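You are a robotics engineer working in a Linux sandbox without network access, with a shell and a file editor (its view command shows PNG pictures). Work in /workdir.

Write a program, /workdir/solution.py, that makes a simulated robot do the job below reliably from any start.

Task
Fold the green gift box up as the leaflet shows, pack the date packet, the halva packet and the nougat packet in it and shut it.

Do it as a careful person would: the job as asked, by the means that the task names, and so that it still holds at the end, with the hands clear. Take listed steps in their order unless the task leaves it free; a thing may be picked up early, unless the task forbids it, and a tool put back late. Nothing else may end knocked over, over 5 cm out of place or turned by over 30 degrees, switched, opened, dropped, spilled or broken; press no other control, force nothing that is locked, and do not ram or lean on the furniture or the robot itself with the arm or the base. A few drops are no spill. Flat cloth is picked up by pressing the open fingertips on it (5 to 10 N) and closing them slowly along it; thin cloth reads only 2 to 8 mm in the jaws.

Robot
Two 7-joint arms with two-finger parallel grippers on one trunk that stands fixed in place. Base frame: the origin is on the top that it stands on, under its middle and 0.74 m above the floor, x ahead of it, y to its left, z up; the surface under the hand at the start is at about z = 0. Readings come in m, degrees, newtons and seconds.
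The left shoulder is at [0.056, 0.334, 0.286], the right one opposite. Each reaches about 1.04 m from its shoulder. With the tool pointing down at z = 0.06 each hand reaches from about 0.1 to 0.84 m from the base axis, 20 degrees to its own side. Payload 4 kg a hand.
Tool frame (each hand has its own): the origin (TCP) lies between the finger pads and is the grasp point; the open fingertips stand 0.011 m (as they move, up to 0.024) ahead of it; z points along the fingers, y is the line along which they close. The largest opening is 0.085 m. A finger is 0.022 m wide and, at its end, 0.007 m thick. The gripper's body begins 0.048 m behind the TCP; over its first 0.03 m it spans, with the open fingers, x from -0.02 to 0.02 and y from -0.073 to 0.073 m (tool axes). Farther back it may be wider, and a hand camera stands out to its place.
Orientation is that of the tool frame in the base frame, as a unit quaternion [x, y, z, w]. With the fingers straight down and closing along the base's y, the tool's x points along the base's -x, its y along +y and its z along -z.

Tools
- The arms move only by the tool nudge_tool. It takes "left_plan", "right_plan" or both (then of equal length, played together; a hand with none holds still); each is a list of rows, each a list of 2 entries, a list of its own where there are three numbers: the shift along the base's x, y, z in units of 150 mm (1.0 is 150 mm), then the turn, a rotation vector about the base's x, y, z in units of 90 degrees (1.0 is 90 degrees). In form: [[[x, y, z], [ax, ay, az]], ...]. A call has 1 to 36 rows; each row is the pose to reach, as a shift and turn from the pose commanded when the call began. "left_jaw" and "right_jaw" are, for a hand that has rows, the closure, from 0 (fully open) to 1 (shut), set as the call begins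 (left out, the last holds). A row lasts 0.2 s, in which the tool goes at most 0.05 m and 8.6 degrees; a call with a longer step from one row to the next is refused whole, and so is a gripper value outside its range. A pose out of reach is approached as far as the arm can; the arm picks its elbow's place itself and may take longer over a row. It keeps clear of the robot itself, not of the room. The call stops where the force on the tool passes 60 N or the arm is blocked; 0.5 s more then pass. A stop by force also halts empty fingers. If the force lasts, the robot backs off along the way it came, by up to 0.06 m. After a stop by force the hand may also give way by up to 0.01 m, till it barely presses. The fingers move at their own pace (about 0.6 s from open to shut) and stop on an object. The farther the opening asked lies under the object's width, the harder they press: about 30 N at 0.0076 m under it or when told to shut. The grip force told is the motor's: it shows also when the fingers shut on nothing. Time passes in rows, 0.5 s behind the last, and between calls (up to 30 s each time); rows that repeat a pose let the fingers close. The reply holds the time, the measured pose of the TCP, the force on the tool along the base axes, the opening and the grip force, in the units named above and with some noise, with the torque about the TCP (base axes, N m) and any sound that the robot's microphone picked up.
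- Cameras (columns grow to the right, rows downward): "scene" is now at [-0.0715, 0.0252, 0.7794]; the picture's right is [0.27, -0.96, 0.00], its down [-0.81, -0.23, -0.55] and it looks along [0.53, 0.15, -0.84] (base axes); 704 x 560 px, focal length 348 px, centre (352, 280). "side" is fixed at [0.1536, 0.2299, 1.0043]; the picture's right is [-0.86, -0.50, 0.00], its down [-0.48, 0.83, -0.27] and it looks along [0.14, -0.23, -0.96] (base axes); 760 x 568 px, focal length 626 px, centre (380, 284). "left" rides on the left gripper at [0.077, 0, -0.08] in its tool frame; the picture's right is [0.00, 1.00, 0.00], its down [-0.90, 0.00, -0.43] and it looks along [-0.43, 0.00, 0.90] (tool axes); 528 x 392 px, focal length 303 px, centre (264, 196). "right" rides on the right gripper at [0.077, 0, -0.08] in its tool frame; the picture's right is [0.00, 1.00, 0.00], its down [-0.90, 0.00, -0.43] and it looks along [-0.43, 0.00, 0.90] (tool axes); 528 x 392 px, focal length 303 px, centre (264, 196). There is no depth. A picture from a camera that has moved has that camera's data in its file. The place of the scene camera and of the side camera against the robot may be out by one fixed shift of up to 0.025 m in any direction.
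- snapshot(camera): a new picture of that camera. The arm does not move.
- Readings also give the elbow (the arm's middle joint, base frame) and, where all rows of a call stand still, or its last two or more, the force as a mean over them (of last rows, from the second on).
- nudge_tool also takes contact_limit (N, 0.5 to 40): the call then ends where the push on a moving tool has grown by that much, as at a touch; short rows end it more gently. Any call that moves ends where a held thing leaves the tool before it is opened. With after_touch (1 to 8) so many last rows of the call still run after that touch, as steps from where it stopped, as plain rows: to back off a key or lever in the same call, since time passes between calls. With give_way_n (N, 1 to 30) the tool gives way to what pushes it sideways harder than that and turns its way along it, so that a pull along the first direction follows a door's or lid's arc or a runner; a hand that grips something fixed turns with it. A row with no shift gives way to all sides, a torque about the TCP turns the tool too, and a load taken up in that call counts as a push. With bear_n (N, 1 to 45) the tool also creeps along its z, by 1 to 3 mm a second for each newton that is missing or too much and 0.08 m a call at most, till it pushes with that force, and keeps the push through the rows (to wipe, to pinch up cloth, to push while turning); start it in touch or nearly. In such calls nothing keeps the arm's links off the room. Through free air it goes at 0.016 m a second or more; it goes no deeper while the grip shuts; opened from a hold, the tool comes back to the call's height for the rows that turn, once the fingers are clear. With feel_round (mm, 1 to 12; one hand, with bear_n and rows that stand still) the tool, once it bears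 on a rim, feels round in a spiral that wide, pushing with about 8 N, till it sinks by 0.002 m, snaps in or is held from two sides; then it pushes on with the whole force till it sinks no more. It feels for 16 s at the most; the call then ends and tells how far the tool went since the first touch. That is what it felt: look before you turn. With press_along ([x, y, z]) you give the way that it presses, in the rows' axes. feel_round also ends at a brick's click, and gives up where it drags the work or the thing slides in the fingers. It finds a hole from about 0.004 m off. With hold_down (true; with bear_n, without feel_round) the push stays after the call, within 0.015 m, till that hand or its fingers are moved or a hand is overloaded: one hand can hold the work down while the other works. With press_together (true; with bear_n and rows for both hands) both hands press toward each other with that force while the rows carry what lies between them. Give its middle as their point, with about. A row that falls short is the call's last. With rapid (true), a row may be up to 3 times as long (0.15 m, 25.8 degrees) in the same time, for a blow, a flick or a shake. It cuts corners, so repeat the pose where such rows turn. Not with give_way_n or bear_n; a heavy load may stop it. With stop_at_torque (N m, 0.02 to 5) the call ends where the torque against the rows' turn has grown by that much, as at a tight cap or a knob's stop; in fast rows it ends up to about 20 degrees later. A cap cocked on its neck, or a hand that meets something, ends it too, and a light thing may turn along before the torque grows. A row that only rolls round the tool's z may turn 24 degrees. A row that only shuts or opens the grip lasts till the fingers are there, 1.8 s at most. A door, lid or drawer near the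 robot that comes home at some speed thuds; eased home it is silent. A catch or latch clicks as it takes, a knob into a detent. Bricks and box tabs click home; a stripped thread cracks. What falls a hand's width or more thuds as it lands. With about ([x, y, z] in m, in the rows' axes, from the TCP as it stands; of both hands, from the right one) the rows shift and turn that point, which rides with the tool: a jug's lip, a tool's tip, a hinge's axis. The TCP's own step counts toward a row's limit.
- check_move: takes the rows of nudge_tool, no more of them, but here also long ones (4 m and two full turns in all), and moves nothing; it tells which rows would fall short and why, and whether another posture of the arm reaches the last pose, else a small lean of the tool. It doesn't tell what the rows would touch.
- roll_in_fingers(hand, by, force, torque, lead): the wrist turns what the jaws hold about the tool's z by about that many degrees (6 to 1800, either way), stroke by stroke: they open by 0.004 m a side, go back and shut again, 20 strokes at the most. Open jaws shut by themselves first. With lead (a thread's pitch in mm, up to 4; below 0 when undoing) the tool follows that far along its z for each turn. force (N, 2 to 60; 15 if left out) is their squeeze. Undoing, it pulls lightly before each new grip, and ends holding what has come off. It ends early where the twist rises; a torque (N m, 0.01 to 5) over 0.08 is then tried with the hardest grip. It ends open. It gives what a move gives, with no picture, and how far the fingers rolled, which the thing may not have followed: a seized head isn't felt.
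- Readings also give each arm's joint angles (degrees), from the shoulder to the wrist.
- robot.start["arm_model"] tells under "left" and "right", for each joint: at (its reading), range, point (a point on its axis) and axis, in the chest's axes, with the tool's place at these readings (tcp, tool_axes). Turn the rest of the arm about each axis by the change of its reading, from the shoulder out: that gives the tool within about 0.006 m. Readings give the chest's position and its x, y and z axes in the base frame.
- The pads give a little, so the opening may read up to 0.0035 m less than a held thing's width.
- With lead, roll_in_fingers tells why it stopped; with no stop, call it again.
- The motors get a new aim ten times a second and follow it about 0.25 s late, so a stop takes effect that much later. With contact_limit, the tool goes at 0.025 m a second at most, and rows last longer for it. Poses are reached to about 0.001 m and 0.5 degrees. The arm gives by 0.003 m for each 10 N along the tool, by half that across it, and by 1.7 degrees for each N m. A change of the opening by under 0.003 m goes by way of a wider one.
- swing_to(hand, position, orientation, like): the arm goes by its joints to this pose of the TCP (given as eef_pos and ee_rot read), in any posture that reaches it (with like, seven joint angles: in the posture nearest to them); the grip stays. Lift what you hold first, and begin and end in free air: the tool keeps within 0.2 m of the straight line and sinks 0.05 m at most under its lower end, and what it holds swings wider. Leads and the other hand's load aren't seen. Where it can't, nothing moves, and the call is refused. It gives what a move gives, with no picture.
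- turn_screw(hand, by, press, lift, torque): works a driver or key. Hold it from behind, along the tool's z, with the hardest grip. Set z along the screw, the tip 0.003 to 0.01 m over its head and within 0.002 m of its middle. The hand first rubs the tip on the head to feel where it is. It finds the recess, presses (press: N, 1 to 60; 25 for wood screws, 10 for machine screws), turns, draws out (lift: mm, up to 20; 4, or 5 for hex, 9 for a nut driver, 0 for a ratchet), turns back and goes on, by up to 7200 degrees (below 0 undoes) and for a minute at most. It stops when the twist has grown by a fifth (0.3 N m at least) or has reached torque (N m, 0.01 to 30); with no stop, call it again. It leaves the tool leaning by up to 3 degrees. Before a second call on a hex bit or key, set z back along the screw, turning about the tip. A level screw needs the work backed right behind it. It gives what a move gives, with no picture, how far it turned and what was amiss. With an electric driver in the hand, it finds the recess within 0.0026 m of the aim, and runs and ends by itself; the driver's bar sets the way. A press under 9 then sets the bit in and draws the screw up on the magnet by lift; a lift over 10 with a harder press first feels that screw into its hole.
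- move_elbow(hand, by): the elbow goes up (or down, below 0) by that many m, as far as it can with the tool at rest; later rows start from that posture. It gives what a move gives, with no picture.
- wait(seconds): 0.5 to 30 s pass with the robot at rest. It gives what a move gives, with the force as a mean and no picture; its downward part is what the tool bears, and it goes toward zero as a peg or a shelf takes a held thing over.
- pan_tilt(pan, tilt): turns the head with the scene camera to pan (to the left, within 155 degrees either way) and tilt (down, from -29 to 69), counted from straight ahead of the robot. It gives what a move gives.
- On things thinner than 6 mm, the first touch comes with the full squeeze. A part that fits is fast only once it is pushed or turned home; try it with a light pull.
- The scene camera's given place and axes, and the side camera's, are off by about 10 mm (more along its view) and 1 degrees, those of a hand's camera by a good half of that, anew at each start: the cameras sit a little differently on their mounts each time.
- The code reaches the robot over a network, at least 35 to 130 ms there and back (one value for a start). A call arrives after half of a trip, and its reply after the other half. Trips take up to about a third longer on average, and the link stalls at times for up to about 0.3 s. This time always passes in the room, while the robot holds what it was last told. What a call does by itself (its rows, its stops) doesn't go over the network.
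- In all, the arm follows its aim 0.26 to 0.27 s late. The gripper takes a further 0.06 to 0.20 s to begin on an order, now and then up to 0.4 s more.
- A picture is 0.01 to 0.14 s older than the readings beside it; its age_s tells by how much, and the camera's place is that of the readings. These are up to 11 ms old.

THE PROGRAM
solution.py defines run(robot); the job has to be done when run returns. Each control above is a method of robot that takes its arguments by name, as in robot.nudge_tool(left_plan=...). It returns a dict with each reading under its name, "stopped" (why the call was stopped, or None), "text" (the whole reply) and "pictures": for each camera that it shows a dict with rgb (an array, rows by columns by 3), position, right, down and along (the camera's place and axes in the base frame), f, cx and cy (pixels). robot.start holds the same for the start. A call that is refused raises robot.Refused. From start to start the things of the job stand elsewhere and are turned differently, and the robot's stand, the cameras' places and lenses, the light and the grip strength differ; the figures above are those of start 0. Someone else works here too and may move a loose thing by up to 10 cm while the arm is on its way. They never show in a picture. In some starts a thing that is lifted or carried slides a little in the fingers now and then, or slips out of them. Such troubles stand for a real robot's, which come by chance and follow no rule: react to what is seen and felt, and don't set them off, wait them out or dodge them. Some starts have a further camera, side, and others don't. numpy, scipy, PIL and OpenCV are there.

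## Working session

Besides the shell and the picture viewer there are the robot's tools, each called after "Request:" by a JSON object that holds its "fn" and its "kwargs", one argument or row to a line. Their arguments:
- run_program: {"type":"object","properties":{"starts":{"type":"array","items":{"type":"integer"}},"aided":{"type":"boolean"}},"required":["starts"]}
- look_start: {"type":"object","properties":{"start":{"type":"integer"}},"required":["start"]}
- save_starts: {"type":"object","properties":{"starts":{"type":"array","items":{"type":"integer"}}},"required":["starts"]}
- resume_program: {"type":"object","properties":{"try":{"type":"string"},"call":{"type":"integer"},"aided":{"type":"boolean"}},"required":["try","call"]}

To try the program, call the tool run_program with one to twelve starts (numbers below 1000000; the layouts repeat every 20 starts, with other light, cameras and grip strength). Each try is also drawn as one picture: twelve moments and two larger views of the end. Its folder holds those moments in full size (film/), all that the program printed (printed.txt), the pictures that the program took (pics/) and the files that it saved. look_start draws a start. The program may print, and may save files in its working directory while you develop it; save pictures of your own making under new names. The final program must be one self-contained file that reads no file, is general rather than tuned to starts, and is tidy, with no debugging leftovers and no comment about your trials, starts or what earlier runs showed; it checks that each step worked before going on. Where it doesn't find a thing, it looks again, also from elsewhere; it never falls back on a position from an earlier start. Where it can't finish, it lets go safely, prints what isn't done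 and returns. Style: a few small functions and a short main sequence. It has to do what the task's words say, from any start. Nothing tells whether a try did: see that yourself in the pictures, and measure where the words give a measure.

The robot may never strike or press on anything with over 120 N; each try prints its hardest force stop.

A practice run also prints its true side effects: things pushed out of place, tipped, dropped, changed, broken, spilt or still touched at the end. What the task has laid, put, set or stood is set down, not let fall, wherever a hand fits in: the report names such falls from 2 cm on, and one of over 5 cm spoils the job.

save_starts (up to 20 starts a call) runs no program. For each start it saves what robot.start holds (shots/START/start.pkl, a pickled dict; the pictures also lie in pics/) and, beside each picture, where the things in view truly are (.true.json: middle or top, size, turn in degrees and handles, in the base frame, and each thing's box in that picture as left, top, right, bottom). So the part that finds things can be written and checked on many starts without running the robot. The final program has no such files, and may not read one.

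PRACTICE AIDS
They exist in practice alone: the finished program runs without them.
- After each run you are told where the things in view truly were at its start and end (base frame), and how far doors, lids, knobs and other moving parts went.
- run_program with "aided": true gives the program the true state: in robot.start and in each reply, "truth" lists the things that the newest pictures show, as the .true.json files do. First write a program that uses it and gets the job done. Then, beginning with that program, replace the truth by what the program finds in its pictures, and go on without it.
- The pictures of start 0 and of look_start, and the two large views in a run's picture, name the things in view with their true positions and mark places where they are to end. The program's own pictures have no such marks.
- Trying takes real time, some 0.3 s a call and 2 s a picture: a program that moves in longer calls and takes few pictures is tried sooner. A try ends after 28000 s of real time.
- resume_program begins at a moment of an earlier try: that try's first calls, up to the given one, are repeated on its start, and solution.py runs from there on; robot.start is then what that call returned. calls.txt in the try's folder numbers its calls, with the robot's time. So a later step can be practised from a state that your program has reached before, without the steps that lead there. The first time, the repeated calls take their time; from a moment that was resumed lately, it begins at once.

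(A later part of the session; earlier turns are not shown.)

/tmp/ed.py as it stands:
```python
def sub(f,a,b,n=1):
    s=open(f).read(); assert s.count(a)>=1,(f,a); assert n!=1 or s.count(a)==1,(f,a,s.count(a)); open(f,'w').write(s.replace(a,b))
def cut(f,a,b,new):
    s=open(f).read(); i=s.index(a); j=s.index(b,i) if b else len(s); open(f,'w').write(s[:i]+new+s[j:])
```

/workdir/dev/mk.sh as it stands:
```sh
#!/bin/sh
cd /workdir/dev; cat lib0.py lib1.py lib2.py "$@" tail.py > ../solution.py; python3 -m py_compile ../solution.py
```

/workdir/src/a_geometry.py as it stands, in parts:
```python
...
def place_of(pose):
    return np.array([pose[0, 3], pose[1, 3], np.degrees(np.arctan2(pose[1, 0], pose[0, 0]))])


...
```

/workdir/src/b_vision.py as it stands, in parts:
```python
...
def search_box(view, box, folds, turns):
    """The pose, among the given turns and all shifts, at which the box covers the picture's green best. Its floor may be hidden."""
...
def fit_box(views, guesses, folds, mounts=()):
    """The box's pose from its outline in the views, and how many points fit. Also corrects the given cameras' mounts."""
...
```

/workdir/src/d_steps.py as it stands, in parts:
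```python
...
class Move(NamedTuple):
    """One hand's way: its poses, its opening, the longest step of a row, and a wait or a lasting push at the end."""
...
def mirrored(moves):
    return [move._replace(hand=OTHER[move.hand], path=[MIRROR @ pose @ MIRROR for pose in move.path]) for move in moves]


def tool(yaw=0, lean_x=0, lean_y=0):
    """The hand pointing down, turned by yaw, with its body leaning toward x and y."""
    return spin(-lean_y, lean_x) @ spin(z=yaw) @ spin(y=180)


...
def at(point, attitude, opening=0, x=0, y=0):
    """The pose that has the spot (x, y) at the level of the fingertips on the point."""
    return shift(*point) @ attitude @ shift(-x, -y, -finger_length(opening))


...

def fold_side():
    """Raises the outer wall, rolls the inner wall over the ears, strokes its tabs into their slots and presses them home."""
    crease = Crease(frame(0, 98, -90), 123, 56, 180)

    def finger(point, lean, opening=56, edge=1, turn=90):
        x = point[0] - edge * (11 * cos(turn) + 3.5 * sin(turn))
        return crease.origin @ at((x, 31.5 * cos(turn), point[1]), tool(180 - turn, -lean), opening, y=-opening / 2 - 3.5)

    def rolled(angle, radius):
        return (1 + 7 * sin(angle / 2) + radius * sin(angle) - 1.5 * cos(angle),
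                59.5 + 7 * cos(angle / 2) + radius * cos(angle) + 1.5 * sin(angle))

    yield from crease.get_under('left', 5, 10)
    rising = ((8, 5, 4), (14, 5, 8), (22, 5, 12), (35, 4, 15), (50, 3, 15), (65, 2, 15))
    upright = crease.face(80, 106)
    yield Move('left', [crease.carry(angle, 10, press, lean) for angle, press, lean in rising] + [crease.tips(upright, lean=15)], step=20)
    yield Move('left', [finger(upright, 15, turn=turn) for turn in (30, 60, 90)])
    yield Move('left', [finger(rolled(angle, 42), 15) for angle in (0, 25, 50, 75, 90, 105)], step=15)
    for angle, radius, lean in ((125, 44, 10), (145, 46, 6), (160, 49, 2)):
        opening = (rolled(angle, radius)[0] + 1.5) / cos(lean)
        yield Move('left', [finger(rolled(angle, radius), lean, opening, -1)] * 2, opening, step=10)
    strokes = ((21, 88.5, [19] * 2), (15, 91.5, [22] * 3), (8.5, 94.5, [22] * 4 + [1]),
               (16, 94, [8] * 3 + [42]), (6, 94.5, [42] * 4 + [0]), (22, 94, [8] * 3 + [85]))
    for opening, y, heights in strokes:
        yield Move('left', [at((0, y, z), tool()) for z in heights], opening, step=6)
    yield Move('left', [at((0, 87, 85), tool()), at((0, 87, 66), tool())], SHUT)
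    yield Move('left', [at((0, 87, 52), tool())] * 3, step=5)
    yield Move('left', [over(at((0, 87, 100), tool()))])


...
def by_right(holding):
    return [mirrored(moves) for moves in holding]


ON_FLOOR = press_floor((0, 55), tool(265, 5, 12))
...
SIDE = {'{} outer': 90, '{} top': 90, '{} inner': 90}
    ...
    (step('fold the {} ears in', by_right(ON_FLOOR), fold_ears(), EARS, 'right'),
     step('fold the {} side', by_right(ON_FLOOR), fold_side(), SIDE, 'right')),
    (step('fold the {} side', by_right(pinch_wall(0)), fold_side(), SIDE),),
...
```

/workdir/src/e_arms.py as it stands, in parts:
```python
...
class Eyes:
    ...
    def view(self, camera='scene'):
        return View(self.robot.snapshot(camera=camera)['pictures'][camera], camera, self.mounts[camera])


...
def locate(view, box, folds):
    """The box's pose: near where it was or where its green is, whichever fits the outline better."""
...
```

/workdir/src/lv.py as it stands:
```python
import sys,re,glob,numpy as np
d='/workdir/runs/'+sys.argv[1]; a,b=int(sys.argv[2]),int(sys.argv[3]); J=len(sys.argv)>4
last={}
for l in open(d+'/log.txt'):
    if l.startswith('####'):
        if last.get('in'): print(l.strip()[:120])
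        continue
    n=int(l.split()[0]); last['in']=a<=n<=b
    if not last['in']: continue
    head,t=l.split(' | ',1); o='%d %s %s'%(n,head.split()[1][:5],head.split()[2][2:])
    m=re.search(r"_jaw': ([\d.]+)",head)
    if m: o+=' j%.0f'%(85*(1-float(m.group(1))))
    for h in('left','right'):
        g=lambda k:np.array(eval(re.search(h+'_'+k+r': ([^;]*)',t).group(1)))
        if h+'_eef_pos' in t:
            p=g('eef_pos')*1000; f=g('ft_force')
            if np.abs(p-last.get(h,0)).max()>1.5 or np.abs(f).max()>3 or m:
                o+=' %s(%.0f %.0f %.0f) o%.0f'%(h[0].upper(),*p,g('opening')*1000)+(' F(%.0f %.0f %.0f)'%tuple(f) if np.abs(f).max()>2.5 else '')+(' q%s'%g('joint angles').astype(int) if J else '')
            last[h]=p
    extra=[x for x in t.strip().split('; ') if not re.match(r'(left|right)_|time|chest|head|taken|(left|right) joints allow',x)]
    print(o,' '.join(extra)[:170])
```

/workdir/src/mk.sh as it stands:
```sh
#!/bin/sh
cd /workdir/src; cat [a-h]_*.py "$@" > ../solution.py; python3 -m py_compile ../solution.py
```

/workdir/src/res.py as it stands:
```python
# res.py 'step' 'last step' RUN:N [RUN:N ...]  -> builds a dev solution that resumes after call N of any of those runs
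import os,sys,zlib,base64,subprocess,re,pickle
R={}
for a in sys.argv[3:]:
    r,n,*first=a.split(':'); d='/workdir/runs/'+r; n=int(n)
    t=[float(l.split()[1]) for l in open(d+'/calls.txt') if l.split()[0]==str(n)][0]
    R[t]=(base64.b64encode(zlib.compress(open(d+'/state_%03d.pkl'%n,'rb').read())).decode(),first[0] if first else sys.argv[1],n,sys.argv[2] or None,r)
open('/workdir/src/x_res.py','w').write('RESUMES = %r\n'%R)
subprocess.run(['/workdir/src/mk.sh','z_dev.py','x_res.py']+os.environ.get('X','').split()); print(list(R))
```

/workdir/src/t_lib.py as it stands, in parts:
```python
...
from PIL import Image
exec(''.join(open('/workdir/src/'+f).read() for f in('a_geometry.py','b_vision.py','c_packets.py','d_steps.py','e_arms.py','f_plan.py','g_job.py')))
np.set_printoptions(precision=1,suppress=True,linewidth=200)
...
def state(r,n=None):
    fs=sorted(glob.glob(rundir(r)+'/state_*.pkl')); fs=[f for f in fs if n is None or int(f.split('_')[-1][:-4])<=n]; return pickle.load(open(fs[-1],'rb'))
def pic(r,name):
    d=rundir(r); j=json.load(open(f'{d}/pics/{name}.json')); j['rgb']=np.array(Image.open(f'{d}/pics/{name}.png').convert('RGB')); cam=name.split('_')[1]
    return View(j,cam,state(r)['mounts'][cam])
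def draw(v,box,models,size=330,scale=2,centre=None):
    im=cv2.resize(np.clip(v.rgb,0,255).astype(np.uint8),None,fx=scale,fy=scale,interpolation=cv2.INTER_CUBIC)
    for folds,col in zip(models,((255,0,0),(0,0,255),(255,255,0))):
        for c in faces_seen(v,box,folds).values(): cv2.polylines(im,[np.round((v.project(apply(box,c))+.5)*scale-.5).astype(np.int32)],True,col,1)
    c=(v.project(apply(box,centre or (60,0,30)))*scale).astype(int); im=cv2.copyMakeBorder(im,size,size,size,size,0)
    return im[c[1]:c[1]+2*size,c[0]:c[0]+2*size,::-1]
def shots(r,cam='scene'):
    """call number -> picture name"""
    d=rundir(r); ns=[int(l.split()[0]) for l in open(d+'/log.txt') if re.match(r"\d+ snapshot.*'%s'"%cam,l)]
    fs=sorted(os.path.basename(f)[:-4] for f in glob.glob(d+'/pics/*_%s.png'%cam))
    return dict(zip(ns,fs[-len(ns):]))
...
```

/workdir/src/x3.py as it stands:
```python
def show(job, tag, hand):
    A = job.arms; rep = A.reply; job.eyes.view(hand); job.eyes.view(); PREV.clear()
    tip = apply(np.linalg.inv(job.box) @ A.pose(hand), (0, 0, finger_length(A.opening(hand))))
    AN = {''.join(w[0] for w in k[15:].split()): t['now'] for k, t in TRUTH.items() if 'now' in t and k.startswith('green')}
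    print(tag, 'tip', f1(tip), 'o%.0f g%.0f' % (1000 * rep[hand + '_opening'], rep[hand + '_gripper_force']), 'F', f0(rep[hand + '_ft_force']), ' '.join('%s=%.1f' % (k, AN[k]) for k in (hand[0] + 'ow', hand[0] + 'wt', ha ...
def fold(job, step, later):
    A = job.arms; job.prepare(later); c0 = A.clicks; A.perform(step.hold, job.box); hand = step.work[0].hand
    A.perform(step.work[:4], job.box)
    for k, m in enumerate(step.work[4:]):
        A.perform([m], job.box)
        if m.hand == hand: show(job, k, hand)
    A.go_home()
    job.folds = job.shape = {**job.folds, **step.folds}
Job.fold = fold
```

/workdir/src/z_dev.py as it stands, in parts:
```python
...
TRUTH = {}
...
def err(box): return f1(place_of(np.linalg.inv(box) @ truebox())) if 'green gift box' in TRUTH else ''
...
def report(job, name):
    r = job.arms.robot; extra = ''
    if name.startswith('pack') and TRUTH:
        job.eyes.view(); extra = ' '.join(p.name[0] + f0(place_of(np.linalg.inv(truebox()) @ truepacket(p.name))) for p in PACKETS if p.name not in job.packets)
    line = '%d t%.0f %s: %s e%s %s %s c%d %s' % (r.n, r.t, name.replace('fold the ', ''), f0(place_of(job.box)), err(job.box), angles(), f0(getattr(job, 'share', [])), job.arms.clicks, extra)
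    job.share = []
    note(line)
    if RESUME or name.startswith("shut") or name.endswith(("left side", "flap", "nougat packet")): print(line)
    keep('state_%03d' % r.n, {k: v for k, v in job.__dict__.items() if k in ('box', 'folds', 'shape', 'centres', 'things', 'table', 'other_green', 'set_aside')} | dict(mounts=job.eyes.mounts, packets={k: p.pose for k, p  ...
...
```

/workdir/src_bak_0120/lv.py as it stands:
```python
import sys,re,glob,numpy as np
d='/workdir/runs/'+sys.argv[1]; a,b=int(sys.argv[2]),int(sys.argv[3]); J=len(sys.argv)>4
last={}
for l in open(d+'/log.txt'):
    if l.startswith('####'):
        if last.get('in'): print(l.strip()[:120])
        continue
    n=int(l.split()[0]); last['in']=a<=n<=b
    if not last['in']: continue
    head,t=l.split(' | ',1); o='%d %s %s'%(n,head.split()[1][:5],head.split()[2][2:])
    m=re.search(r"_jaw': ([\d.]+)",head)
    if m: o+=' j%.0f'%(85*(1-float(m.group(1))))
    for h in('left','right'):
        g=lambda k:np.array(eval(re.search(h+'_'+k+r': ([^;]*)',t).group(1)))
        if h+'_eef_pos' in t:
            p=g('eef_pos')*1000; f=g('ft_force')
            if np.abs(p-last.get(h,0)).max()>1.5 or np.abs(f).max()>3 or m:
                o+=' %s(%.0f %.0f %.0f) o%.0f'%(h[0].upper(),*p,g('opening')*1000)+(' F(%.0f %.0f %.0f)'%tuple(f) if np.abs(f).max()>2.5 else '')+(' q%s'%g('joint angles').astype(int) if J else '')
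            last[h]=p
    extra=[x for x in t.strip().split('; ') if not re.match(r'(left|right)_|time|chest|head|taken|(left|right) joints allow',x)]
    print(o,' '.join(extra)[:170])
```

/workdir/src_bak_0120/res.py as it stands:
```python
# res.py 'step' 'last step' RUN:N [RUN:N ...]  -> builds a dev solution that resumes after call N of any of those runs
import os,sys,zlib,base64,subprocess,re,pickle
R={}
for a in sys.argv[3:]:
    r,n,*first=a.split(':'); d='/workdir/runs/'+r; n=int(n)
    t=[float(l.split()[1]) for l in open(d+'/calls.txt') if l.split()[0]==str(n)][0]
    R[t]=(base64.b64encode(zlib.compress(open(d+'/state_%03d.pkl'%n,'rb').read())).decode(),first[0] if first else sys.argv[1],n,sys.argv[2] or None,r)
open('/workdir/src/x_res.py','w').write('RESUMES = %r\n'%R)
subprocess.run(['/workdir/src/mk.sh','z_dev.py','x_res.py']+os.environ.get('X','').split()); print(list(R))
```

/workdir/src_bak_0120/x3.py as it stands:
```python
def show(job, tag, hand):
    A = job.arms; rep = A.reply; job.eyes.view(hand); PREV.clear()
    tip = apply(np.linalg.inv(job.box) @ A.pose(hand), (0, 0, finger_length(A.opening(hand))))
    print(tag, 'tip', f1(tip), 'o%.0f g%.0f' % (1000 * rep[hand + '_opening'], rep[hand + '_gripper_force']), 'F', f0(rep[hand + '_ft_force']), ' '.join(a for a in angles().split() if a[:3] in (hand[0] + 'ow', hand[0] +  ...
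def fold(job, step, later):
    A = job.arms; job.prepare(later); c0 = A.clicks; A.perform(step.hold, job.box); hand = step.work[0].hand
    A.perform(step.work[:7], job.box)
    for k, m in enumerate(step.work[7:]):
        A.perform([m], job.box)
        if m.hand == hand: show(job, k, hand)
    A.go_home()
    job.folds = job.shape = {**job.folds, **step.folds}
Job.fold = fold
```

```bash
cd /workdir/src; python3 lv.py 054_start21 133 160 | cut -c1-150; cat > t_7.py <<'E'
exec(open('/workdir/src/t_lib.py').read())
r='054_start21'; sh=shots(r); S=state('053_start21',132); ims=[]
for n in list(sh)[:2]:
    v=pic(r,sh[n]); g=search_box(v,S['box'],S['shape'],range(-30,31,2))
    print(n,place_of(S['box']),place_of(g),[(place_of(a),b) for a,b in (fit_box([v],[q],S['shape']) for q in (S['box'],g))])
    ims.append(draw(v,locate(v,S['box'],S['shape']),[S['shape']],330,2))
cv2.imwrite('/tmp/a.png',np.hstack(ims))
E
python3 t_7.py
```

```text
136 snaps None 
137 nudge 384.2 j85 L(350 520 250) o4 R(466 -129 269) o85 
138 snaps None 
139 nudge 387.3 j85 L(350 520 250) o4 R(466 -130 269) o85 
140 snaps None 
141 nudge 390.3 j85 L(350 520 250) o4 R(466 -129 269) o85 
142 snaps None 
143 nudge 393.6 R(330 -250 251) o85 
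144 swing 394.4 
145 swing 395.9 
#### search halva (562 -106 11)
146 nudge 411.7 j4 L(390 144 53) o4 R(330 -250 250) o85 
147 nudge 412.5 L(389 143 29) o4 
148 nudge 414.3 L(391 142 28) o4 F(-2 0 20) 
149 nudge 417.3 j56 L(391 142 28) o4 F(-1 1 20) R(342 -157 32) o56 
150 nudge 421.7 L(391 142 28) o4 F(-2 -1 20) R(342 -142 20) o56 
151 nudge 424.5 L(391 142 28) o4 F(-2 0 19) R(359 -50 122) o56 
152 nudge 427.4 L(391 142 28) o4 F(-2 0 20) R(354 -71 117) o56 
153 nudge 430.0 L(391 142 28) o4 F(-1 0 19) R(364 -6 65) o56 
154 snaps None 
155 snaps None 
156 nudge 431.4 j46 L(391 142 28) o4 F(-2 0 19) R(365 3 55) o46 
157 snaps None 
158 snaps None 
159 nudge 432.7 j37 L(391 142 28) o4 F(-2 0 20) R(366 -0 45) o37 
160 snaps None 
136 [345.8  99.1  -8.9] [384.   72.   -8.9] [(array([379. ,  82.8,  -9.3]), np.int64(185)), (array([379.1,  82.9,  -9.3]), np.int64(183))]
155 [345.8  99.1  -8.9] [380.   72.   -8.9] [(array([367.9,  85. , -14.4]), np.int64(70)), (array([377.1,  67.7,  -9.2]), np.int64(172))]
```

View /tmp/a.png

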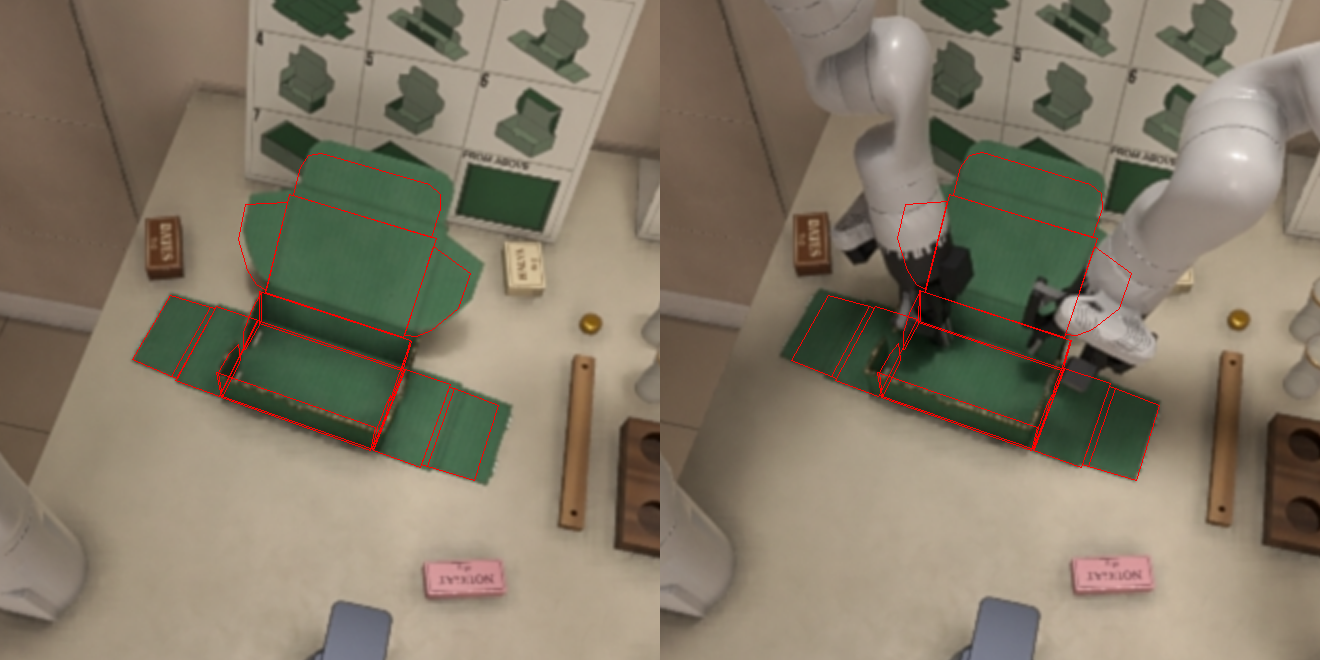

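```bash
cd /workdir/src; X=x3.py python3 res.py 'fold the right side' 'fold the right side' 053_start21:132
```

```text
[383.8]
```

Request:
{"fn": "resume_program", "kwargs": {
  "try": "053_start21",
  "call": 132,
  "aided": true
}}

```text
start 21: the program ran to its end; ended at 446 s after 54 calls; force stops 0; side effects: none; picture: runs/055_start21/film.png
truly, at the start (base frame, m): green gift box middle [0.323, 0.088, 0.002], turned -105.0 degrees; date packet middle [0.493, 0.333, 0.011], turned -161.0 degrees; green gift box inside top [0.327, 0.087, 0.003], turned -105.0 degrees; halva packet middle [0.557, -0.116, 0.01], turned 10.0 degrees; nougat packet middle [0.146, -0.096, 0.01], turned 105.0 degrees; green gift box left inner wall middle [0.373, 0.273, 0.002], turned to 0.0 degrees (shut 90.0, open 0.0); green gift box left back ear middle [0.438, 0.183, 0.002], turned to 0.0 degrees (shut 90.0, open 0.0); green gift box left wall top middle [0.365, 0.243, 0.002], turned to 0.0 degrees (shut 90.0, open 0.0); green gift box left outer wall middle [0.356, 0.211, 0.002], turned to -0.0 degrees (shut 90.0, open 0.0); green gift box left lid wing middle [0.521, 0.147, 0.002], turned to 0.0 degrees (shut 90.0, open 0.0); green gift box right back ear middle [0.376, -0.051, 0.002], turned to 0.0 degrees (shut 90.0, open 0.0); green gift box right outer wall middle [0.29, -0.035, 0.002], turned to -0.0 degrees (shut 90.0, open 0.0); green gift box right wall top middle [0.282, -0.066, 0.002], turned to 0.0 degrees (shut 90.0, open 0.0); green gift box right lid wing middle [0.465, -0.062, 0.002], turned to 0.0 degrees (shut 90.0, open 0.0); green gift box left front ear middle [0.271, 0.227, 0.002], turned to -0.0 degrees (shut 90.0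, open 0.0); green gift box right inner wall middle [0.274, -0.097, 0.002], turned to 0.0 degrees (shut 90.0, open 0.0)
truly, at the end (base frame, m): green gift box middle [0.346, 0.099, 0.002], turned -99.0 degrees; date packet middle [0.493, 0.333, 0.011], turned -161.0 degrees; green gift box inside top [0.35, 0.099, 0.003], turned -99.0 degrees; halva packet middle [0.557, -0.116, 0.01], turned 10.0 degrees; nougat packet middle [0.146, -0.096, 0.01], turned 105.0 degrees; tea glass middle [0.42, -0.28, 0.038], turned 0.0 degrees; wooden handle bar middle [0.335, -0.2, 0.007], turned 0.0 degrees; tea glass middle [0.422, -0.36, 0.038], turned 0.0 degrees; tea glass middle [0.5, -0.285, 0.038], turned 0.0 degrees; wooden tea carrier middle [0.29, -0.405, 0.065], turned -90.0 degrees; green gift box right lid wing middle [0.433, -0.024, 0.102], turned to 0.0 degrees (shut 90.0, open 0.0); green gift box right wall top middle [0.325, -0.034, 0.051], turned to 35.0 degrees (shut 90.0, open 0.0); brass thumb nut middle [0.495, -0.205, 0.007], turned 0.0 degrees; tea glass middle [0.502, -0.365, 0.038], turned 0.0 degrees; tea glass middle [0.42, -0.44, 0.038], turned 0.0 degrees; green gift box right inner wall middle [0.329, -0.008, 0.066], turned to 68.4 degrees (shut 90.0, open 0.0)
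truly, parts that move: green gift box left inner wall turns from 90 (shut) to 0 (open) degrees: 0 at the start, 0 to 0 on the way, -0 at the end; green gift box left back ear turns from 90 (shut) to 0 (open) degrees: 0 at the start, 0 to 90.3 on the way, 90.3 at the end; green gift box left wall top turns from 90 (shut) to 0 (open) degrees: 0 at the start, 0 to 0 on the way, -0 at the end; green gift box left outer wall turns from 90 (shut) to 0 (open) degrees: -0 at the start, -0 to 1.2 on the way, 0.8 at the end; green gift box left lid wing turns from 90 (shut) to 0 (open) degrees: 0 at the start, 0 to 0 on the way, 0 at the end; green gift box right back ear turns from 90 (shut) to 0 (open) degrees: 0 at the start, 0 to 100.1 on the way, 88.7 at the end; green gift box right outer wall turns from 90 (shut) to 0 (open) degrees: -0 at the start, -0 to 90.1 on the way, 57 at the end; green gift box right wall top turns from 90 (shut) to 0 (open) degrees: 0 at the start, 0 to 71 on the way, 35 at the end
0 tip (0.9 -83.6 48.3) o57 g1 F (2 0 2) row=89.6 rwt=70.6 riw=30.3 bw=80.2 fw=85.5 rbe=94.6 rfe=89.5 z2.0 c0
1 tip (-0.2 -76.7 35.5) o47 g1 F (0 0 3) row=90.0 rwt=71.0 riw=49.7 bw=80.9 fw=85.5 rbe=94.9 rfe=89.6 z2.0 c0
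2 tip (0.4 -80.5 23.1) o38 g0 F (1 1 2) row=89.9 rwt=68.9 riw=73.1 bw=81.1 fw=85.5 rbe=92.9 rfe=89.6 z2.0 c0
3 tip (0.5 -85.6 15.8) o28 g1 F (-0 0 -0) row=88.6 rwt=67.7 riw=89.5 bw=81.4 fw=85.5 rbe=89.2 rfe=89.3 z2.0 c0
4 tip (-0.6 -89.8 18.0) o20 g4 F (-1 -3 -2) row=89.1 rwt=66.7 riw=100.0 bw=81.7 fw=85.5 rbe=89.4 rfe=89.4 z2.0 c0
5 tip (-0.5 -91.8 20.9) o16 g2 F (-1 -1 -2) row=89.4 rwt=65.8 riw=105.2 bw=82.0 fw=85.5 rbe=89.4 rfe=89.5 z2.0 c0
6 tip (1.2 -94.5 2.8) o9 g3 F (1 0 5) row=90.1 rwt=66.5 riw=113.4 bw=82.9 fw=85.4 rbe=89.7 rfe=89.7 z2.0 c0
7 tip (0.6 -93.2 41.4) o17 g2 F (1 3 -0) row=88.8 rwt=53.3 riw=106.6 bw=82.9 fw=85.4 rbe=89.3 rfe=89.4 z2.0 c0
8 tip (1.5 -95.2 5.8) o9 g10 F (1 2 11) row=90.0 rwt=67.6 riw=112.4 bw=82.8 fw=84.8 rbe=89.6 rfe=89.6 z2.0 c0
9 tip (-0.5 -94.1 84.7) o22 g0 F (-1 -0 -0) row=51.6 rwt=37.2 riw=68.5 bw=82.7 fw=84.8 rbe=88.1 rfe=87.8 z2.0 c0
10 tip (-0.7 -87.9 66.1) o4 g0 F (2 -1 -1) row=50.0 rwt=40.7 riw=76.7 bw=82.7 fw=84.8 rbe=88.1 rfe=87.8 z2.0 c0
11 tip (-0.4 -80.6 61.7) o5 g3 F (0 5 19) row=57.0 rwt=35.1 riw=83.8 bw=83.6 fw=84.9 rbe=100.1 rfe=87.8 z2.0 c0
12 tip (-0.1 -91.3 223.5) o4 g0 F (-0 0 0) row=57.0 rwt=35.1 riw=83.8 bw=83.6 fw=85.2 rbe=88.7 rfe=83.7 z2.0 c0
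186 t446 right side: (346 99 -9) e(-0.4 -0.5 0.1) bw=84 fw=85 l=-36 lbe=90 lfe=88 rbe=89 rfe=84 riw=68 row=57 rwt=35 () c0 
The box is folded, packed and shut.
```

```bash
cd /workdir/runs; for r in 045 046 049 050 051 052; do echo == $r; cut -c1-110 ${r}_start5/printed.txt | grep -v "^The box" | head -26; done
```

```text
== 045
rolled tip (-0.9 -84.4 47.6) o57 g1 F (0 0 3) riw=23 row=89 rwt=78 c0
0 tip (-0.8 -76.9 36.1) o47 g0 F (1 0 3) riw=42 row=90 rwt=76 c0
1 tip (-0.2 -81.1 24.8) o38 g2 F (-1 -2 3) riw=63 row=90 rwt=76 c0
2 tip (0.4 -86.4 15.8) o28 g3 F (-0 -2 3) riw=79 row=88 rwt=78 c0
3 tip (0.6 -92.3 14.8) o21 g6 F (2 -3 3) riw=94 row=90 rwt=75 c0
4 tip (0.2 -96.1 13.1) o15 g3 F (1 -3 4) riw=109 row=90 rwt=69 c0
5 tip (-0.3 -97.6 7.8) o12 g2 F (-2 0 -2) riw=109 row=90 rwt=71 c0
6 tip (1.0 -97.4 6.9) o12 g3 F (-0 2 2) riw=109 row=90 rwt=71 c0
loose tip (0.3 -97.9 12.3) o18 g0 F (0 1 -0) riw=109 row=90 rwt=68 c0
tight tip (0.2 -97.0 12.0) o12 g16 F (-0 2 -1) riw=112 row=90 rwt=68 c0
down5 tip (0.2 -97.0 11.9) o12 g16 F (-1 1 0) riw=111 row=90 rwt=69 c0
down3 tip (0.3 -97.0 11.9) o12 g16 F (-3 1 6) riw=111 row=90 rwt=69 c0
down1 tip (0.3 -97.1 11.8) o12 g16 F (-1 2 10) riw=111 row=90 rwt=69 c0
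off tip (0.9 -93.9 90.6) o25 g0 F (0 0 0) riw=66 row=52 rwt=43 c0
175 t465 right side: (390 101 -0) e(-0.0 -0.8 0.1)  () c0 
== 046
0 tip (0.2 -86.4 16.8) o27 g4 F (-0 -3 4) riw=79 row=90 rwt=78 c0
1 tip (0.9 -91.1 11.4) o25 g3 F (1 -4 3) riw=95 row=90 rwt=71 c0
2 tip (0.0 -93.9 9.4) o18 g4 F (-0 -4 3) riw=104 row=90 rwt=70 c0
3 tip (0.0 -94.8 8.9) o16 g6 F (-1 -4 4) riw=107 row=90 rwt=69 c0
4 tip (0.1 -96.7 8.8) o13 g10 F (-1 -4 9) riw=112 row=90 rwt=68 c0
again tip (-0.3 -86.1 14.0) o28 g2 F (-2 -2 1) riw=94 row=88 rwt=64 c0
again tip (0.5 -90.4 11.2) o25 g3 F (-1 -5 1) riw=100 row=90 rwt=66 c0
again tip (0.7 -94.6 10.7) o17 g5 F (-0 -8 6) riw=106 row=90 rwt=69 c0
again tip (0.5 -94.5 10.1) o17 g5 F (-0 -4 6) riw=106 row=90 rwt=69 c0
again tip (0.7 -96.8 9.7) o13 g9 F (-1 -5 8) riw=111 row=90 rwt=69 c0
off tip (-0.1 -91.5 91.3) o25 g0 F (-0 -0 -0) riw=64 row=52 rwt=44 c0
180 t480 right side: (390 101 -0) e(-1.0 -0.7 0.0) rwt=41 () c0 
0 tip (-0.5 85.5 14.9) o28 g0 F (0 -0 -1)  c0
1 tip (-0.1 89.5 10.6) o24 g0 F (-0 -1 0)  c0
2 tip (0.2 91.8 8.2) o19 g0 F (0 1 0)  c0
3 tip (-0.4 94.6 7.2) o15 g0 F (-0 1 -0)  c0
4 tip (0.4 97.4 5.3) o11 g0 F (-1 0 -0)  c0
again tip (0.3 85.4 15.1) o28 g0 F (0 1 -0)  c0
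again tip (0.1 90.6 10.6) o24 g0 F (0 0 0)  c0
again tip (-0.6 92.6 8.1) o19 g0 F (0 -1 0)  c0
again tip (-0.0 94.8 7.2) o15 g0 F (0 0 0)  c0
again tip (-0.3 96.6 4.8) o11 g0 F (-0 0 0)  c0
off tip (0.3 93.8 89.8) o25 g0 F (1 -0 -0)  c0
221 t540 left side: (391 101 0) e(-2.4 65.0 -0.4) riw=55 row=11 rwt=33 () c0 
== 049
rolled tip (0.8 -86.5 17.8) o27 g3 F (-1 -4 4) l=-37 riw=80 row=90 rwt=77 c0
0 tip (0.1 -90.4 20.3) o20 g1 F (-0 2 1) l=-37 riw=89 row=89 rwt=76 c0
1 tip (0.5 -93.0 26.7) o15 g1 F (-1 -0 2) l=-37 riw=102 row=89 rwt=68 c0
2 tip (0.8 -95.7 26.1) o9 g11 F (2 1 -0) l=-37 riw=111 row=90 rwt=69 c0
3 tip (0.9 -95.7 26.1) o9 g11 F (-1 -2 12) l=-37 riw=110 row=90 rwt=70 c0
4 tip (1.2 -95.7 21.0) o9 g12 F (-2 -3 15) l=-37 riw=108 row=90 rwt=72 c0
5 tip (1.6 -95.8 15.1) o9 g12 F (-0 -2 14) l=-37 riw=106 row=90 rwt=75 c0
6 tip (1.5 -95.6 9.6) o9 g11 F (1 -3 14) l=-37 riw=103 row=90 rwt=77 c0
7 tip (-0.2 -94.7 220.4) o25 g0 F (0 -0 0) l=-38 riw=103 row=90 rwt=77 c0
172 t475 right side: (390 101 -0) e(-1.0 -0.7 0.0)  () c0 
rolled tip (1.0 86.1 14.9) o28 g1 F (1 -2 2) l=-38 liw=60 low=90 lwt=96 c0
0 tip (0.5 88.9 21.8) o23 g9 F (-1 2 -2) l=-38 liw=72 low=89 lwt=91 c0
1 tip (1.1 92.3 25.9) o17 g8 F (0 2 -2) l=-38 liw=92 low=89 lwt=77 c0
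2 tip (-0.7 95.6 26.5) o10 g3 F (1 1 -0) l=-38 liw=102 low=90 lwt=78 c0
3 tip (-0.3 95.3 23.2) o10 g3 F (1 2 4) l=-38 liw=100 low=90 lwt=81 c2
4 tip (-0.3 95.4 16.4) o10 g3 F (1 2 4) l=-38 liw=98 low=90 lwt=82 c2
5 tip (-0.2 95.8 10.6) o10 g4 F (-0 1 4) l=-38 liw=97 low=90 lwt=84 c2
6 tip (-0.3 95.7 4.3) o9 g3 F (1 1 4) l=-38 liw=96 low=90 lwt=85 c2
7 tip (-0.9 92.9 220.9) o25 g0 F (0 -0 -1) l=-38 liw=96 low=90 lwt=84 c2
207 t534 left side: (390 98 0) e(-0.4 0.7 -0.1)  () c2 
== 050
0 tip (-0.4 -104.8 56.2) o57 g1 F (-1 -2 3) l=-37 riw=13 row=90 rwt=71 c0
1 tip (0.0 -86.8 56.1) o26 g2 F (-2 -3 7) l=-37 riw=19 row=90 rwt=81 c0
2 tip (0.8 -90.1 29.4) o21 g2 F (0 -2 3) l=-37 riw=69 row=90 rwt=90 c0
3 tip (1.8 -91.9 24.7) o17 g29 F (-6 -5 41) l=-37 riw=90 row=90 rwt=78 c0
4 tip (-0.0 -95.9 80.7) o22 g0 F (1 0 0) l=-37 riw=50 row=56 rwt=50 c0
5 tip (-0.1 -90.7 66.2) o3 g0 F (-1 0 -0) l=-37 riw=58 row=51 rwt=57 c0
6 tip (0.6 -85.1 61.0) o4 g4 F (-2 4 16) l=-37 riw=66 row=57 rwt=53 c0
7 tip (0.0 -89.0 221.1) o3 g0 F (0 0 0) l=-38 riw=66 row=57 rwt=53 c0
166 t472 right side: (390 101 -0) e(-1.0 -0.7 0.0) riw=48 row=50 rwt=47 () c0 
0 tip (0.4 106.1 52.4) o56 g0 F (-0 -0 -0) l=-38 c0
1 tip (0.1 86.4 53.1) o25 g0 F (-1 -0 1) l=-38 c0
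2 tip (-0.0 88.4 26.8) o20 g0 F (-0 0 0) l=-38 c0
3 tip (0.1 94.2 4.3) o8 g0 F (-0 -0 -1) l=-38 c0
4 tip (-0.3 93.5 80.7) o22 g0 F (-0 -0 0) l=-38 c0
5 tip (0.1 88.6 66.2) o5 g0 F (0 1 -1) l=-38 c0
6 tip (0.6 88.6 52.4) o5 g0 F (0 -0 -0) l=-38 c0
7 tip (-0.1 88.5 221.0) o5 g0 F (-1 0 -0) l=-38 c0
195 t527 left side: (391 101 0) e(-1.7 67.0 -0.5) riw=42 row=12 () c0 
== 051
0 tip (0.5 -86.1 16.0) o29 g2 F (-0 -3 3) l=-37 riw=77 row=89 rwt=79 c0
1 tip (0.4 -89.5 19.6) o22 g1 F (1 -0 0) l=-37 riw=85 row=89 rwt=78 c0
2 tip (0.4 -93.2 23.0) o14 g4 F (1 -2 -6) l=-37 riw=102 row=89 rwt=72 c0
Stopped: stopped in row 6 (left hand): the force on the tool passed its limit at 60 N (the readings are from a
== 052
0 tip (-0.8 -86.0 15.3) o28 g1 F (0 1 1) l=-37 riw=78 row=88 rwt=80 c0
1 tip (-0.9 -90.2 17.3) o19 g2 F (-0 -3 -4) l=-37 riw=89 row=89 rwt=80 c0
2 tip (-0.3 -91.8 23.1) o16 g2 F (1 -2 1) l=-37 riw=102 row=89 rwt=68 c0
3 tip (-0.6 -94.8 22.7) o9 g12 F (-3 -3 0) l=-37 riw=110 row=90 rwt=70 c0
4 tip (1.3 -94.9 3.8) o9 g4 F (-0 -1 4) l=-37 riw=106 row=90 rwt=74 c0
5 tip (0.8 -91.7 42.9) o17 g0 F (-1 -1 -1) l=-37 riw=106 row=90 rwt=73 c0
6 tip (0.6 -94.8 43.3) o10 g18 F (0 -1 3) l=-37 riw=107 row=90 rwt=73 c0
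7 tip (1.6 -94.7 25.3) o10 g13 F (1 -2 10) l=-37 riw=101 row=90 rwt=79 c0
8 tip (2.5 -94.7 7.8) o10 g13 F (0 -2 14) l=-37 riw=99 row=90 rwt=81 c2
9 tip (0.9 -94.0 221.9) o23 g0 F (0 1 -1) l=-38 riw=99 row=90 rwt=81 c2
174 t483 right side: (390 101 -0) e(-0.0 0.3 0.0)  () c2 
0 tip (0.4 86.6 16.0) o28 g1 F (0 -0 2) l=-38 liw=62 low=90 lwt=94 c2
1 tip (0.1 89.3 19.1) o23 g6 F (0 3 -1) l=-38 liw=72 low=89 lwt=91 c2
2 tip (0.4 92.0 21.8) o17 g6 F (0 1 -1) l=-38 liw=93 low=89 lwt=77 c2
3 tip (-0.1 95.2 21.9) o10 g8 F (0 2 -2) l=-38 liw=110 low=90 lwt=70 c2
4 tip (1.8 95.5 8.6) o9 g17 F (-2 4 19) l=-38 liw=99 low=90 lwt=82 c4
5 tip (0.1 91.7 41.7) o16 g1 F (-1 1 -1) l=-38 liw=98 low=90 lwt=82 c4
6 tip (-0.3 95.1 40.9) o9 g18 F (0 1 -1) l=-38 liw=98 low=90 lwt=82 c4
7 tip (1.7 94.7 26.6) o9 g13 F (-1 2 14) l=-38 liw=96 low=90 lwt=85 c4
8 tip (1.4 94.7 5.1) o9 g13 F (-1 3 14) l=-38 liw=93 low=90 lwt=88 c4
9 tip (-0.2 94.1 220.9) o22 g0 F (-0 -0 1) l=-38 liw=93 low=90 lwt=87 c4
211 t547 left side: (391 98 0) e(-1.2 0.7 -0.5)  () c4 
```

```bash
cd /workdir/src; python3 - <<'E'
exec(open('/tmp/ed.py').read())
sub('d_steps.py','''def fold_side():
''','''def square_walls():
    """Two fingertips draw the tops of the free ears down and together, which stands the front and back walls upright."""
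    attitude = tool(270, 0, 5)
    yield Move('left', [at((0, 58, 72), attitude)])
    for opening, z in ((68, 70), (68, 59), (58, 56.5), (48, 55)):
        yield Move('left', [at((0, 93, z), attitude, opening)] * 2, opening, step=10)


def fold_side(meanwhile=()):
''')
cut('d_steps.py','''    strokes = (''','''    yield Move('left', [at((0, 87, 85)''','''    strokes = ((21, 88.5, [19] * 2), (15, 91.5, [22] * 3), (8.5, 94.5, [22] * 4 + [1]),
               (16, 94, [8] * 3 + [30]), (6, 94.5, [30] * 4 + [0]), (22, 94, [8] * 3 + [85]))
    for opening, y, heights in strokes:
        yield Move('left', [at((0, y, z), tool()) for z in heights], opening, step=6)
        if opening == 15:
            yield from meanwhile
''')
sub('d_steps.py',"by_right(ON_FLOOR), fold_side(), SIDE, 'right')","by_right(ON_FLOOR), fold_side(mirrored(square_walls())), SIDE, 'right')")
sub('x3.py',"        if m.hand == hand: show(job, k, hand)","        if k > 2: show(job, k, m.hand)")
sub('x3.py',"(hand[0] + 'ow', hand[0] + 'wt', hand[0] + 'iw', 'bw', 'fw', hand[0] + 'be', hand[0] + 'fe')","('row', 'rwt', 'riw', 'bw', 'fw', 'lbe', 'lfe')")
sub('x3.py',"job.eyes.view(hand); job.eyes.view();","job.eyes.view();")
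sub('x3.py',"'z%.1f' % (1000 * TRUTH['green gift box']['centre'][2])","err(job.box)")
E
X=x3.py python3 res.py 'fold the right side' 'fold the right side' 053_start21:132
```

```text
[383.8]
```

Request:
{"fn": "resume_program", "kwargs": {
  "try": "053_start21",
  "call": 132,
  "aided": true
}}

```text
start 21: the program ran to its end; ended at 455 s after 49 calls; force stops 0; side effects: gift box right side is still touched; gift box right inner is still touched; picture: runs/056_start21/film.png
truly, at the start (base frame, m): green gift box middle [0.323, 0.088, 0.002], turned -105.0 degrees; date packet middle [0.493, 0.333, 0.011], turned -161.0 degrees; green gift box inside top [0.327, 0.087, 0.003], turned -105.0 degrees; halva packet middle [0.557, -0.116, 0.01], turned 10.0 degrees; nougat packet middle [0.146, -0.096, 0.01], turned 105.0 degrees; green gift box left inner wall middle [0.373, 0.273, 0.002], turned to 0.0 degrees (shut 90.0, open 0.0); green gift box left back ear middle [0.438, 0.183, 0.002], turned to 0.0 degrees (shut 90.0, open 0.0); green gift box left wall top middle [0.365, 0.243, 0.002], turned to 0.0 degrees (shut 90.0, open 0.0); green gift box left outer wall middle [0.356, 0.211, 0.002], turned to -0.0 degrees (shut 90.0, open 0.0); green gift box left lid wing middle [0.521, 0.147, 0.002], turned to 0.0 degrees (shut 90.0, open 0.0); green gift box right back ear middle [0.376, -0.051, 0.002], turned to 0.0 degrees (shut 90.0, open 0.0); green gift box right outer wall middle [0.29, -0.035, 0.002], turned to -0.0 degrees (shut 90.0, open 0.0); green gift box right wall top middle [0.282, -0.066, 0.002], turned to 0.0 degrees (shut 90.0, open 0.0); green gift box right lid wing middle [0.465, -0.062, 0.002], turned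 to 0.0 degrees (shut 90.0, open 0.0); green gift box left front ear middle [0.271, 0.227, 0.002], turned to -0.0 degrees (shut 90.0, open 0.0); green gift box right inner wall middle [0.274, -0.097, 0.002], turned to 0.0 degrees (shut 90.0, open 0.0)
truly, at the end (base frame, m): green gift box middle [0.396, -0.319, 0.217], turned 135.0 degrees; date packet middle [0.493, 0.333, 0.011], turned -161.0 degrees; green gift box inside top [0.393, -0.322, 0.219], turned 135.0 degrees; halva packet middle [0.557, -0.116, 0.01], turned 10.0 degrees; nougat packet middle [0.146, -0.096, 0.01], turned 105.0 degrees; green gift box right inner wall middle [0.334, -0.251, 0.249], turned to 117.7 degrees (shut 90.0, open 0.0); green gift box right outer wall middle [0.329, -0.247, 0.246], turned to 90.3 degrees (shut 90.0, open 0.0); green gift box right wall top middle [0.335, -0.245, 0.276], turned to 61.9 degrees (shut 90.0, open 0.0); green gift box right back ear middle [0.307, -0.274, 0.253], turned to 89.9 degrees (shut 90.0, open 0.0); green gift box right front ear middle [0.354, -0.226, 0.238], turned to 89.8 degrees (shut 90.0, open 0.0); green gift box back wall middle [0.356, -0.359, 0.256], turned to 83.7 degrees (shut 90.0, open 0.0); green gift box front wall middle [0.44, -0.275, 0.236], turned to 91.2 degrees (shut 90.0, open 0.0); green gift box right lid wing middle [0.257, -0.305, 0.333], turned to 0.0 degrees (shut 90.0, open 0.0); green gift box lid middle [0.334, -0.381, 0.332], turned to -37.6 degrees (shut 90.0, open 0.0); green gift box left front ear middle [0.489, -0.361, 0.238], turned to 87.6 degrees (shut 90.0, open 0.0); green gift box left outer wall middle [0.471, -0.401, 0.191], turned to -63.8 degrees (shut 90.0, open 0.0)
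truly, parts that move: green gift box left inner wall turns from 90 (shut) to 0 (open) degrees: 0 at the start, 0 to 4 on the way, 1 at the end; green gift box left back ear turns from 90 (shut) to 0 (open) degrees: 0 at the start, -3 to 103.6 on the way, -3 at the end; green gift box left wall top turns from 90 (shut) to 0 (open) degrees: 0 at the start, 0 to 4.6 on the way, 0.9 at the end; green gift box left outer wall turns from 90 (shut) to 0 (open) degrees: -0 at the start, -117.7 to 15.8 on the way, -63.8 at the end; green gift box left lid wing turns from 90 (shut) to 0 (open) degrees: 0 at the start, 0 to 0 on the way, 0 at the end; green gift box right back ear turns from 90 (shut) to 0 (open) degrees: 0 at the start, 0 to 95.6 on the way, 89.9 at the end; green gift box right outer wall turns from 90 (shut) to 0 (open) degrees: -0 at the start, -0 to 90.5 on the way, 90.3 at the end; green gift box right wall top turns from 90 (shut) to 0 (open) degrees: 0 at the start, 0 to 73.8 on the way, 61.9 at the end
3 tip (0.5 -85.1 16.3) o29 g2 F (1 -2 4) row=90.3 rwt=69.0 riw=86.9 bw=81.6 fw=85.5 lbe=90.3 lfe=87.6 (-0.6 0.5 0.1) c0
4 tip (-0.2 -89.5 18.7) o22 g2 F (0 0 -1) row=88.9 rwt=67.4 riw=96.4 bw=81.9 fw=85.5 lbe=90.3 lfe=87.6 (-0.6 0.5 0.1) c0
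5 tip (-0.5 -91.8 21.4) o16 g2 F (1 -1 -2) row=89.4 rwt=64.0 riw=106.3 bw=82.2 fw=85.5 lbe=90.3 lfe=87.6 (-0.6 0.5 0.1) c0
6 tip (-0.0 57.3 64.7) o4 g0 F (1 -1 0) row=89.4 rwt=64.1 riw=106.4 bw=82.2 fw=85.5 lbe=90.3 lfe=87.6 (-0.6 0.5 0.1) c0
7 tip (-1.5 94.0 62.6) o68 g0 F (0 0 0) row=89.4 rwt=64.1 riw=106.4 bw=82.2 fw=85.5 lbe=90.3 lfe=87.6 (-0.6 0.5 0.1) c0
8 tip (0.2 94.0 55.4) o70 g1 F (-0 -1 8) row=89.4 rwt=64.1 riw=106.4 bw=86.9 fw=85.5 lbe=90.0 lfe=87.1 (-0.6 0.5 0.1) c0
9 tip (-2.0 94.1 54.4) o60 g3 F (-2 0 10) row=89.4 rwt=64.1 riw=106.4 bw=90.9 fw=85.5 lbe=89.7 lfe=87.1 (-0.6 0.5 0.1) c0
10 tip (-0.9 93.2 54.9) o46 g1 F (-2 -0 5) row=89.4 rwt=64.1 riw=106.5 bw=90.9 fw=91.5 lbe=90.3 lfe=86.8 (-0.6 0.5 -0.9) c0
11 tip (0.8 -93.4 2.9) o9 g4 F (1 -0 6) row=90.1 rwt=67.2 riw=112.8 bw=90.9 fw=91.5 lbe=89.6 lfe=85.2 (0.3 1.6 0.1) c0
12 tip (0.8 -93.4 29.9) o17 g2 F (-1 -2 -1) row=89.6 rwt=63.5 riw=108.8 bw=90.9 fw=91.4 lbe=95.6 lfe=85.3 (1.1 -3.3 0.1) c0
13 tip (1.4 -92.9 3.9) o9 g10 F (-0 -1 9) row=90.2 rwt=65.5 riw=114.4 bw=90.9 fw=91.4 lbe=90.4 lfe=82.3 (1.3 1.8 0.1) c0
14 tip (0.4 -94.8 83.9) o27 g13 F (-0 2 -5) row=88.7 rwt=56.9 riw=104.8 bw=90.9 fw=91.2 lbe=86.7 lfe=84.1 (2.3 -17.3 -0.9) c0
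15 tip (1.0 -87.6 60.6) o21 g20 F (-0 -3 -4) row=90.4 rwt=58.2 riw=119.8 bw=90.9 fw=91.2 lbe=101.4 lfe=85.1 (1.9 -2.1 -0.9) c0
16 tip (0.5 -88.2 49.3) o18 g23 F (1 -0 -5) row=90.3 rwt=61.6 riw=118.0 bw=90.9 fw=91.3 lbe=103.6 lfe=87.4 (1.6 -0.2 0.1) c0
17 tip (3.0 -88.0 222.2) o31 g26 F (-1 -2 -4) row=88.2 rwt=39.0 riw=113.9 bw=90.9 fw=90.9 lbe=5.6 lfe=91.9 (5.5 -24.9 -0.9) c0
18 tip (2.8 71.0 222.2) o48 g2 F (8 33 1) row=90.5 rwt=63.4 riw=116.2 bw=90.9 fw=91.3 lbe=-3.0 lfe=88.0 (7.8 -26.5 -2.9) c0
181 t454 right side: (346 99 -9) e(114.8 -405.4 -125.9) bw=84 fw=91 l=-38 lbe=-3 lfe=88 low=-64 rbe=90 rfe=90 riw=118 row=90 rwt=62 () c0 
The box is folded, packed and shut.
```

```bash
cd /workdir/src; python3 - <<'E'
exec(open('/tmp/ed.py').read())
sub('d_steps.py','''        if opening == 15:
            yield from meanwhile
''','')
sub('d_steps.py','''    for angle, radius, lean in ((125, 44, 10)''','''    yield from meanwhile
    for angle, radius, lean in ((125, 44, 10)''')
sub('d_steps.py',"(22, 94, [8] * 3 + [85]))","(45, 94, [8] * 3 + [85]))")
sub('x3.py',"        if k > 2: show(job, k, m.hand)","        if k not in (1, 2): show(job, k, m.hand)")
E
X=x3.py python3 res.py 'fold the right side' 'fold the right side' 053_start21:132
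```

```text
[383.8]
```

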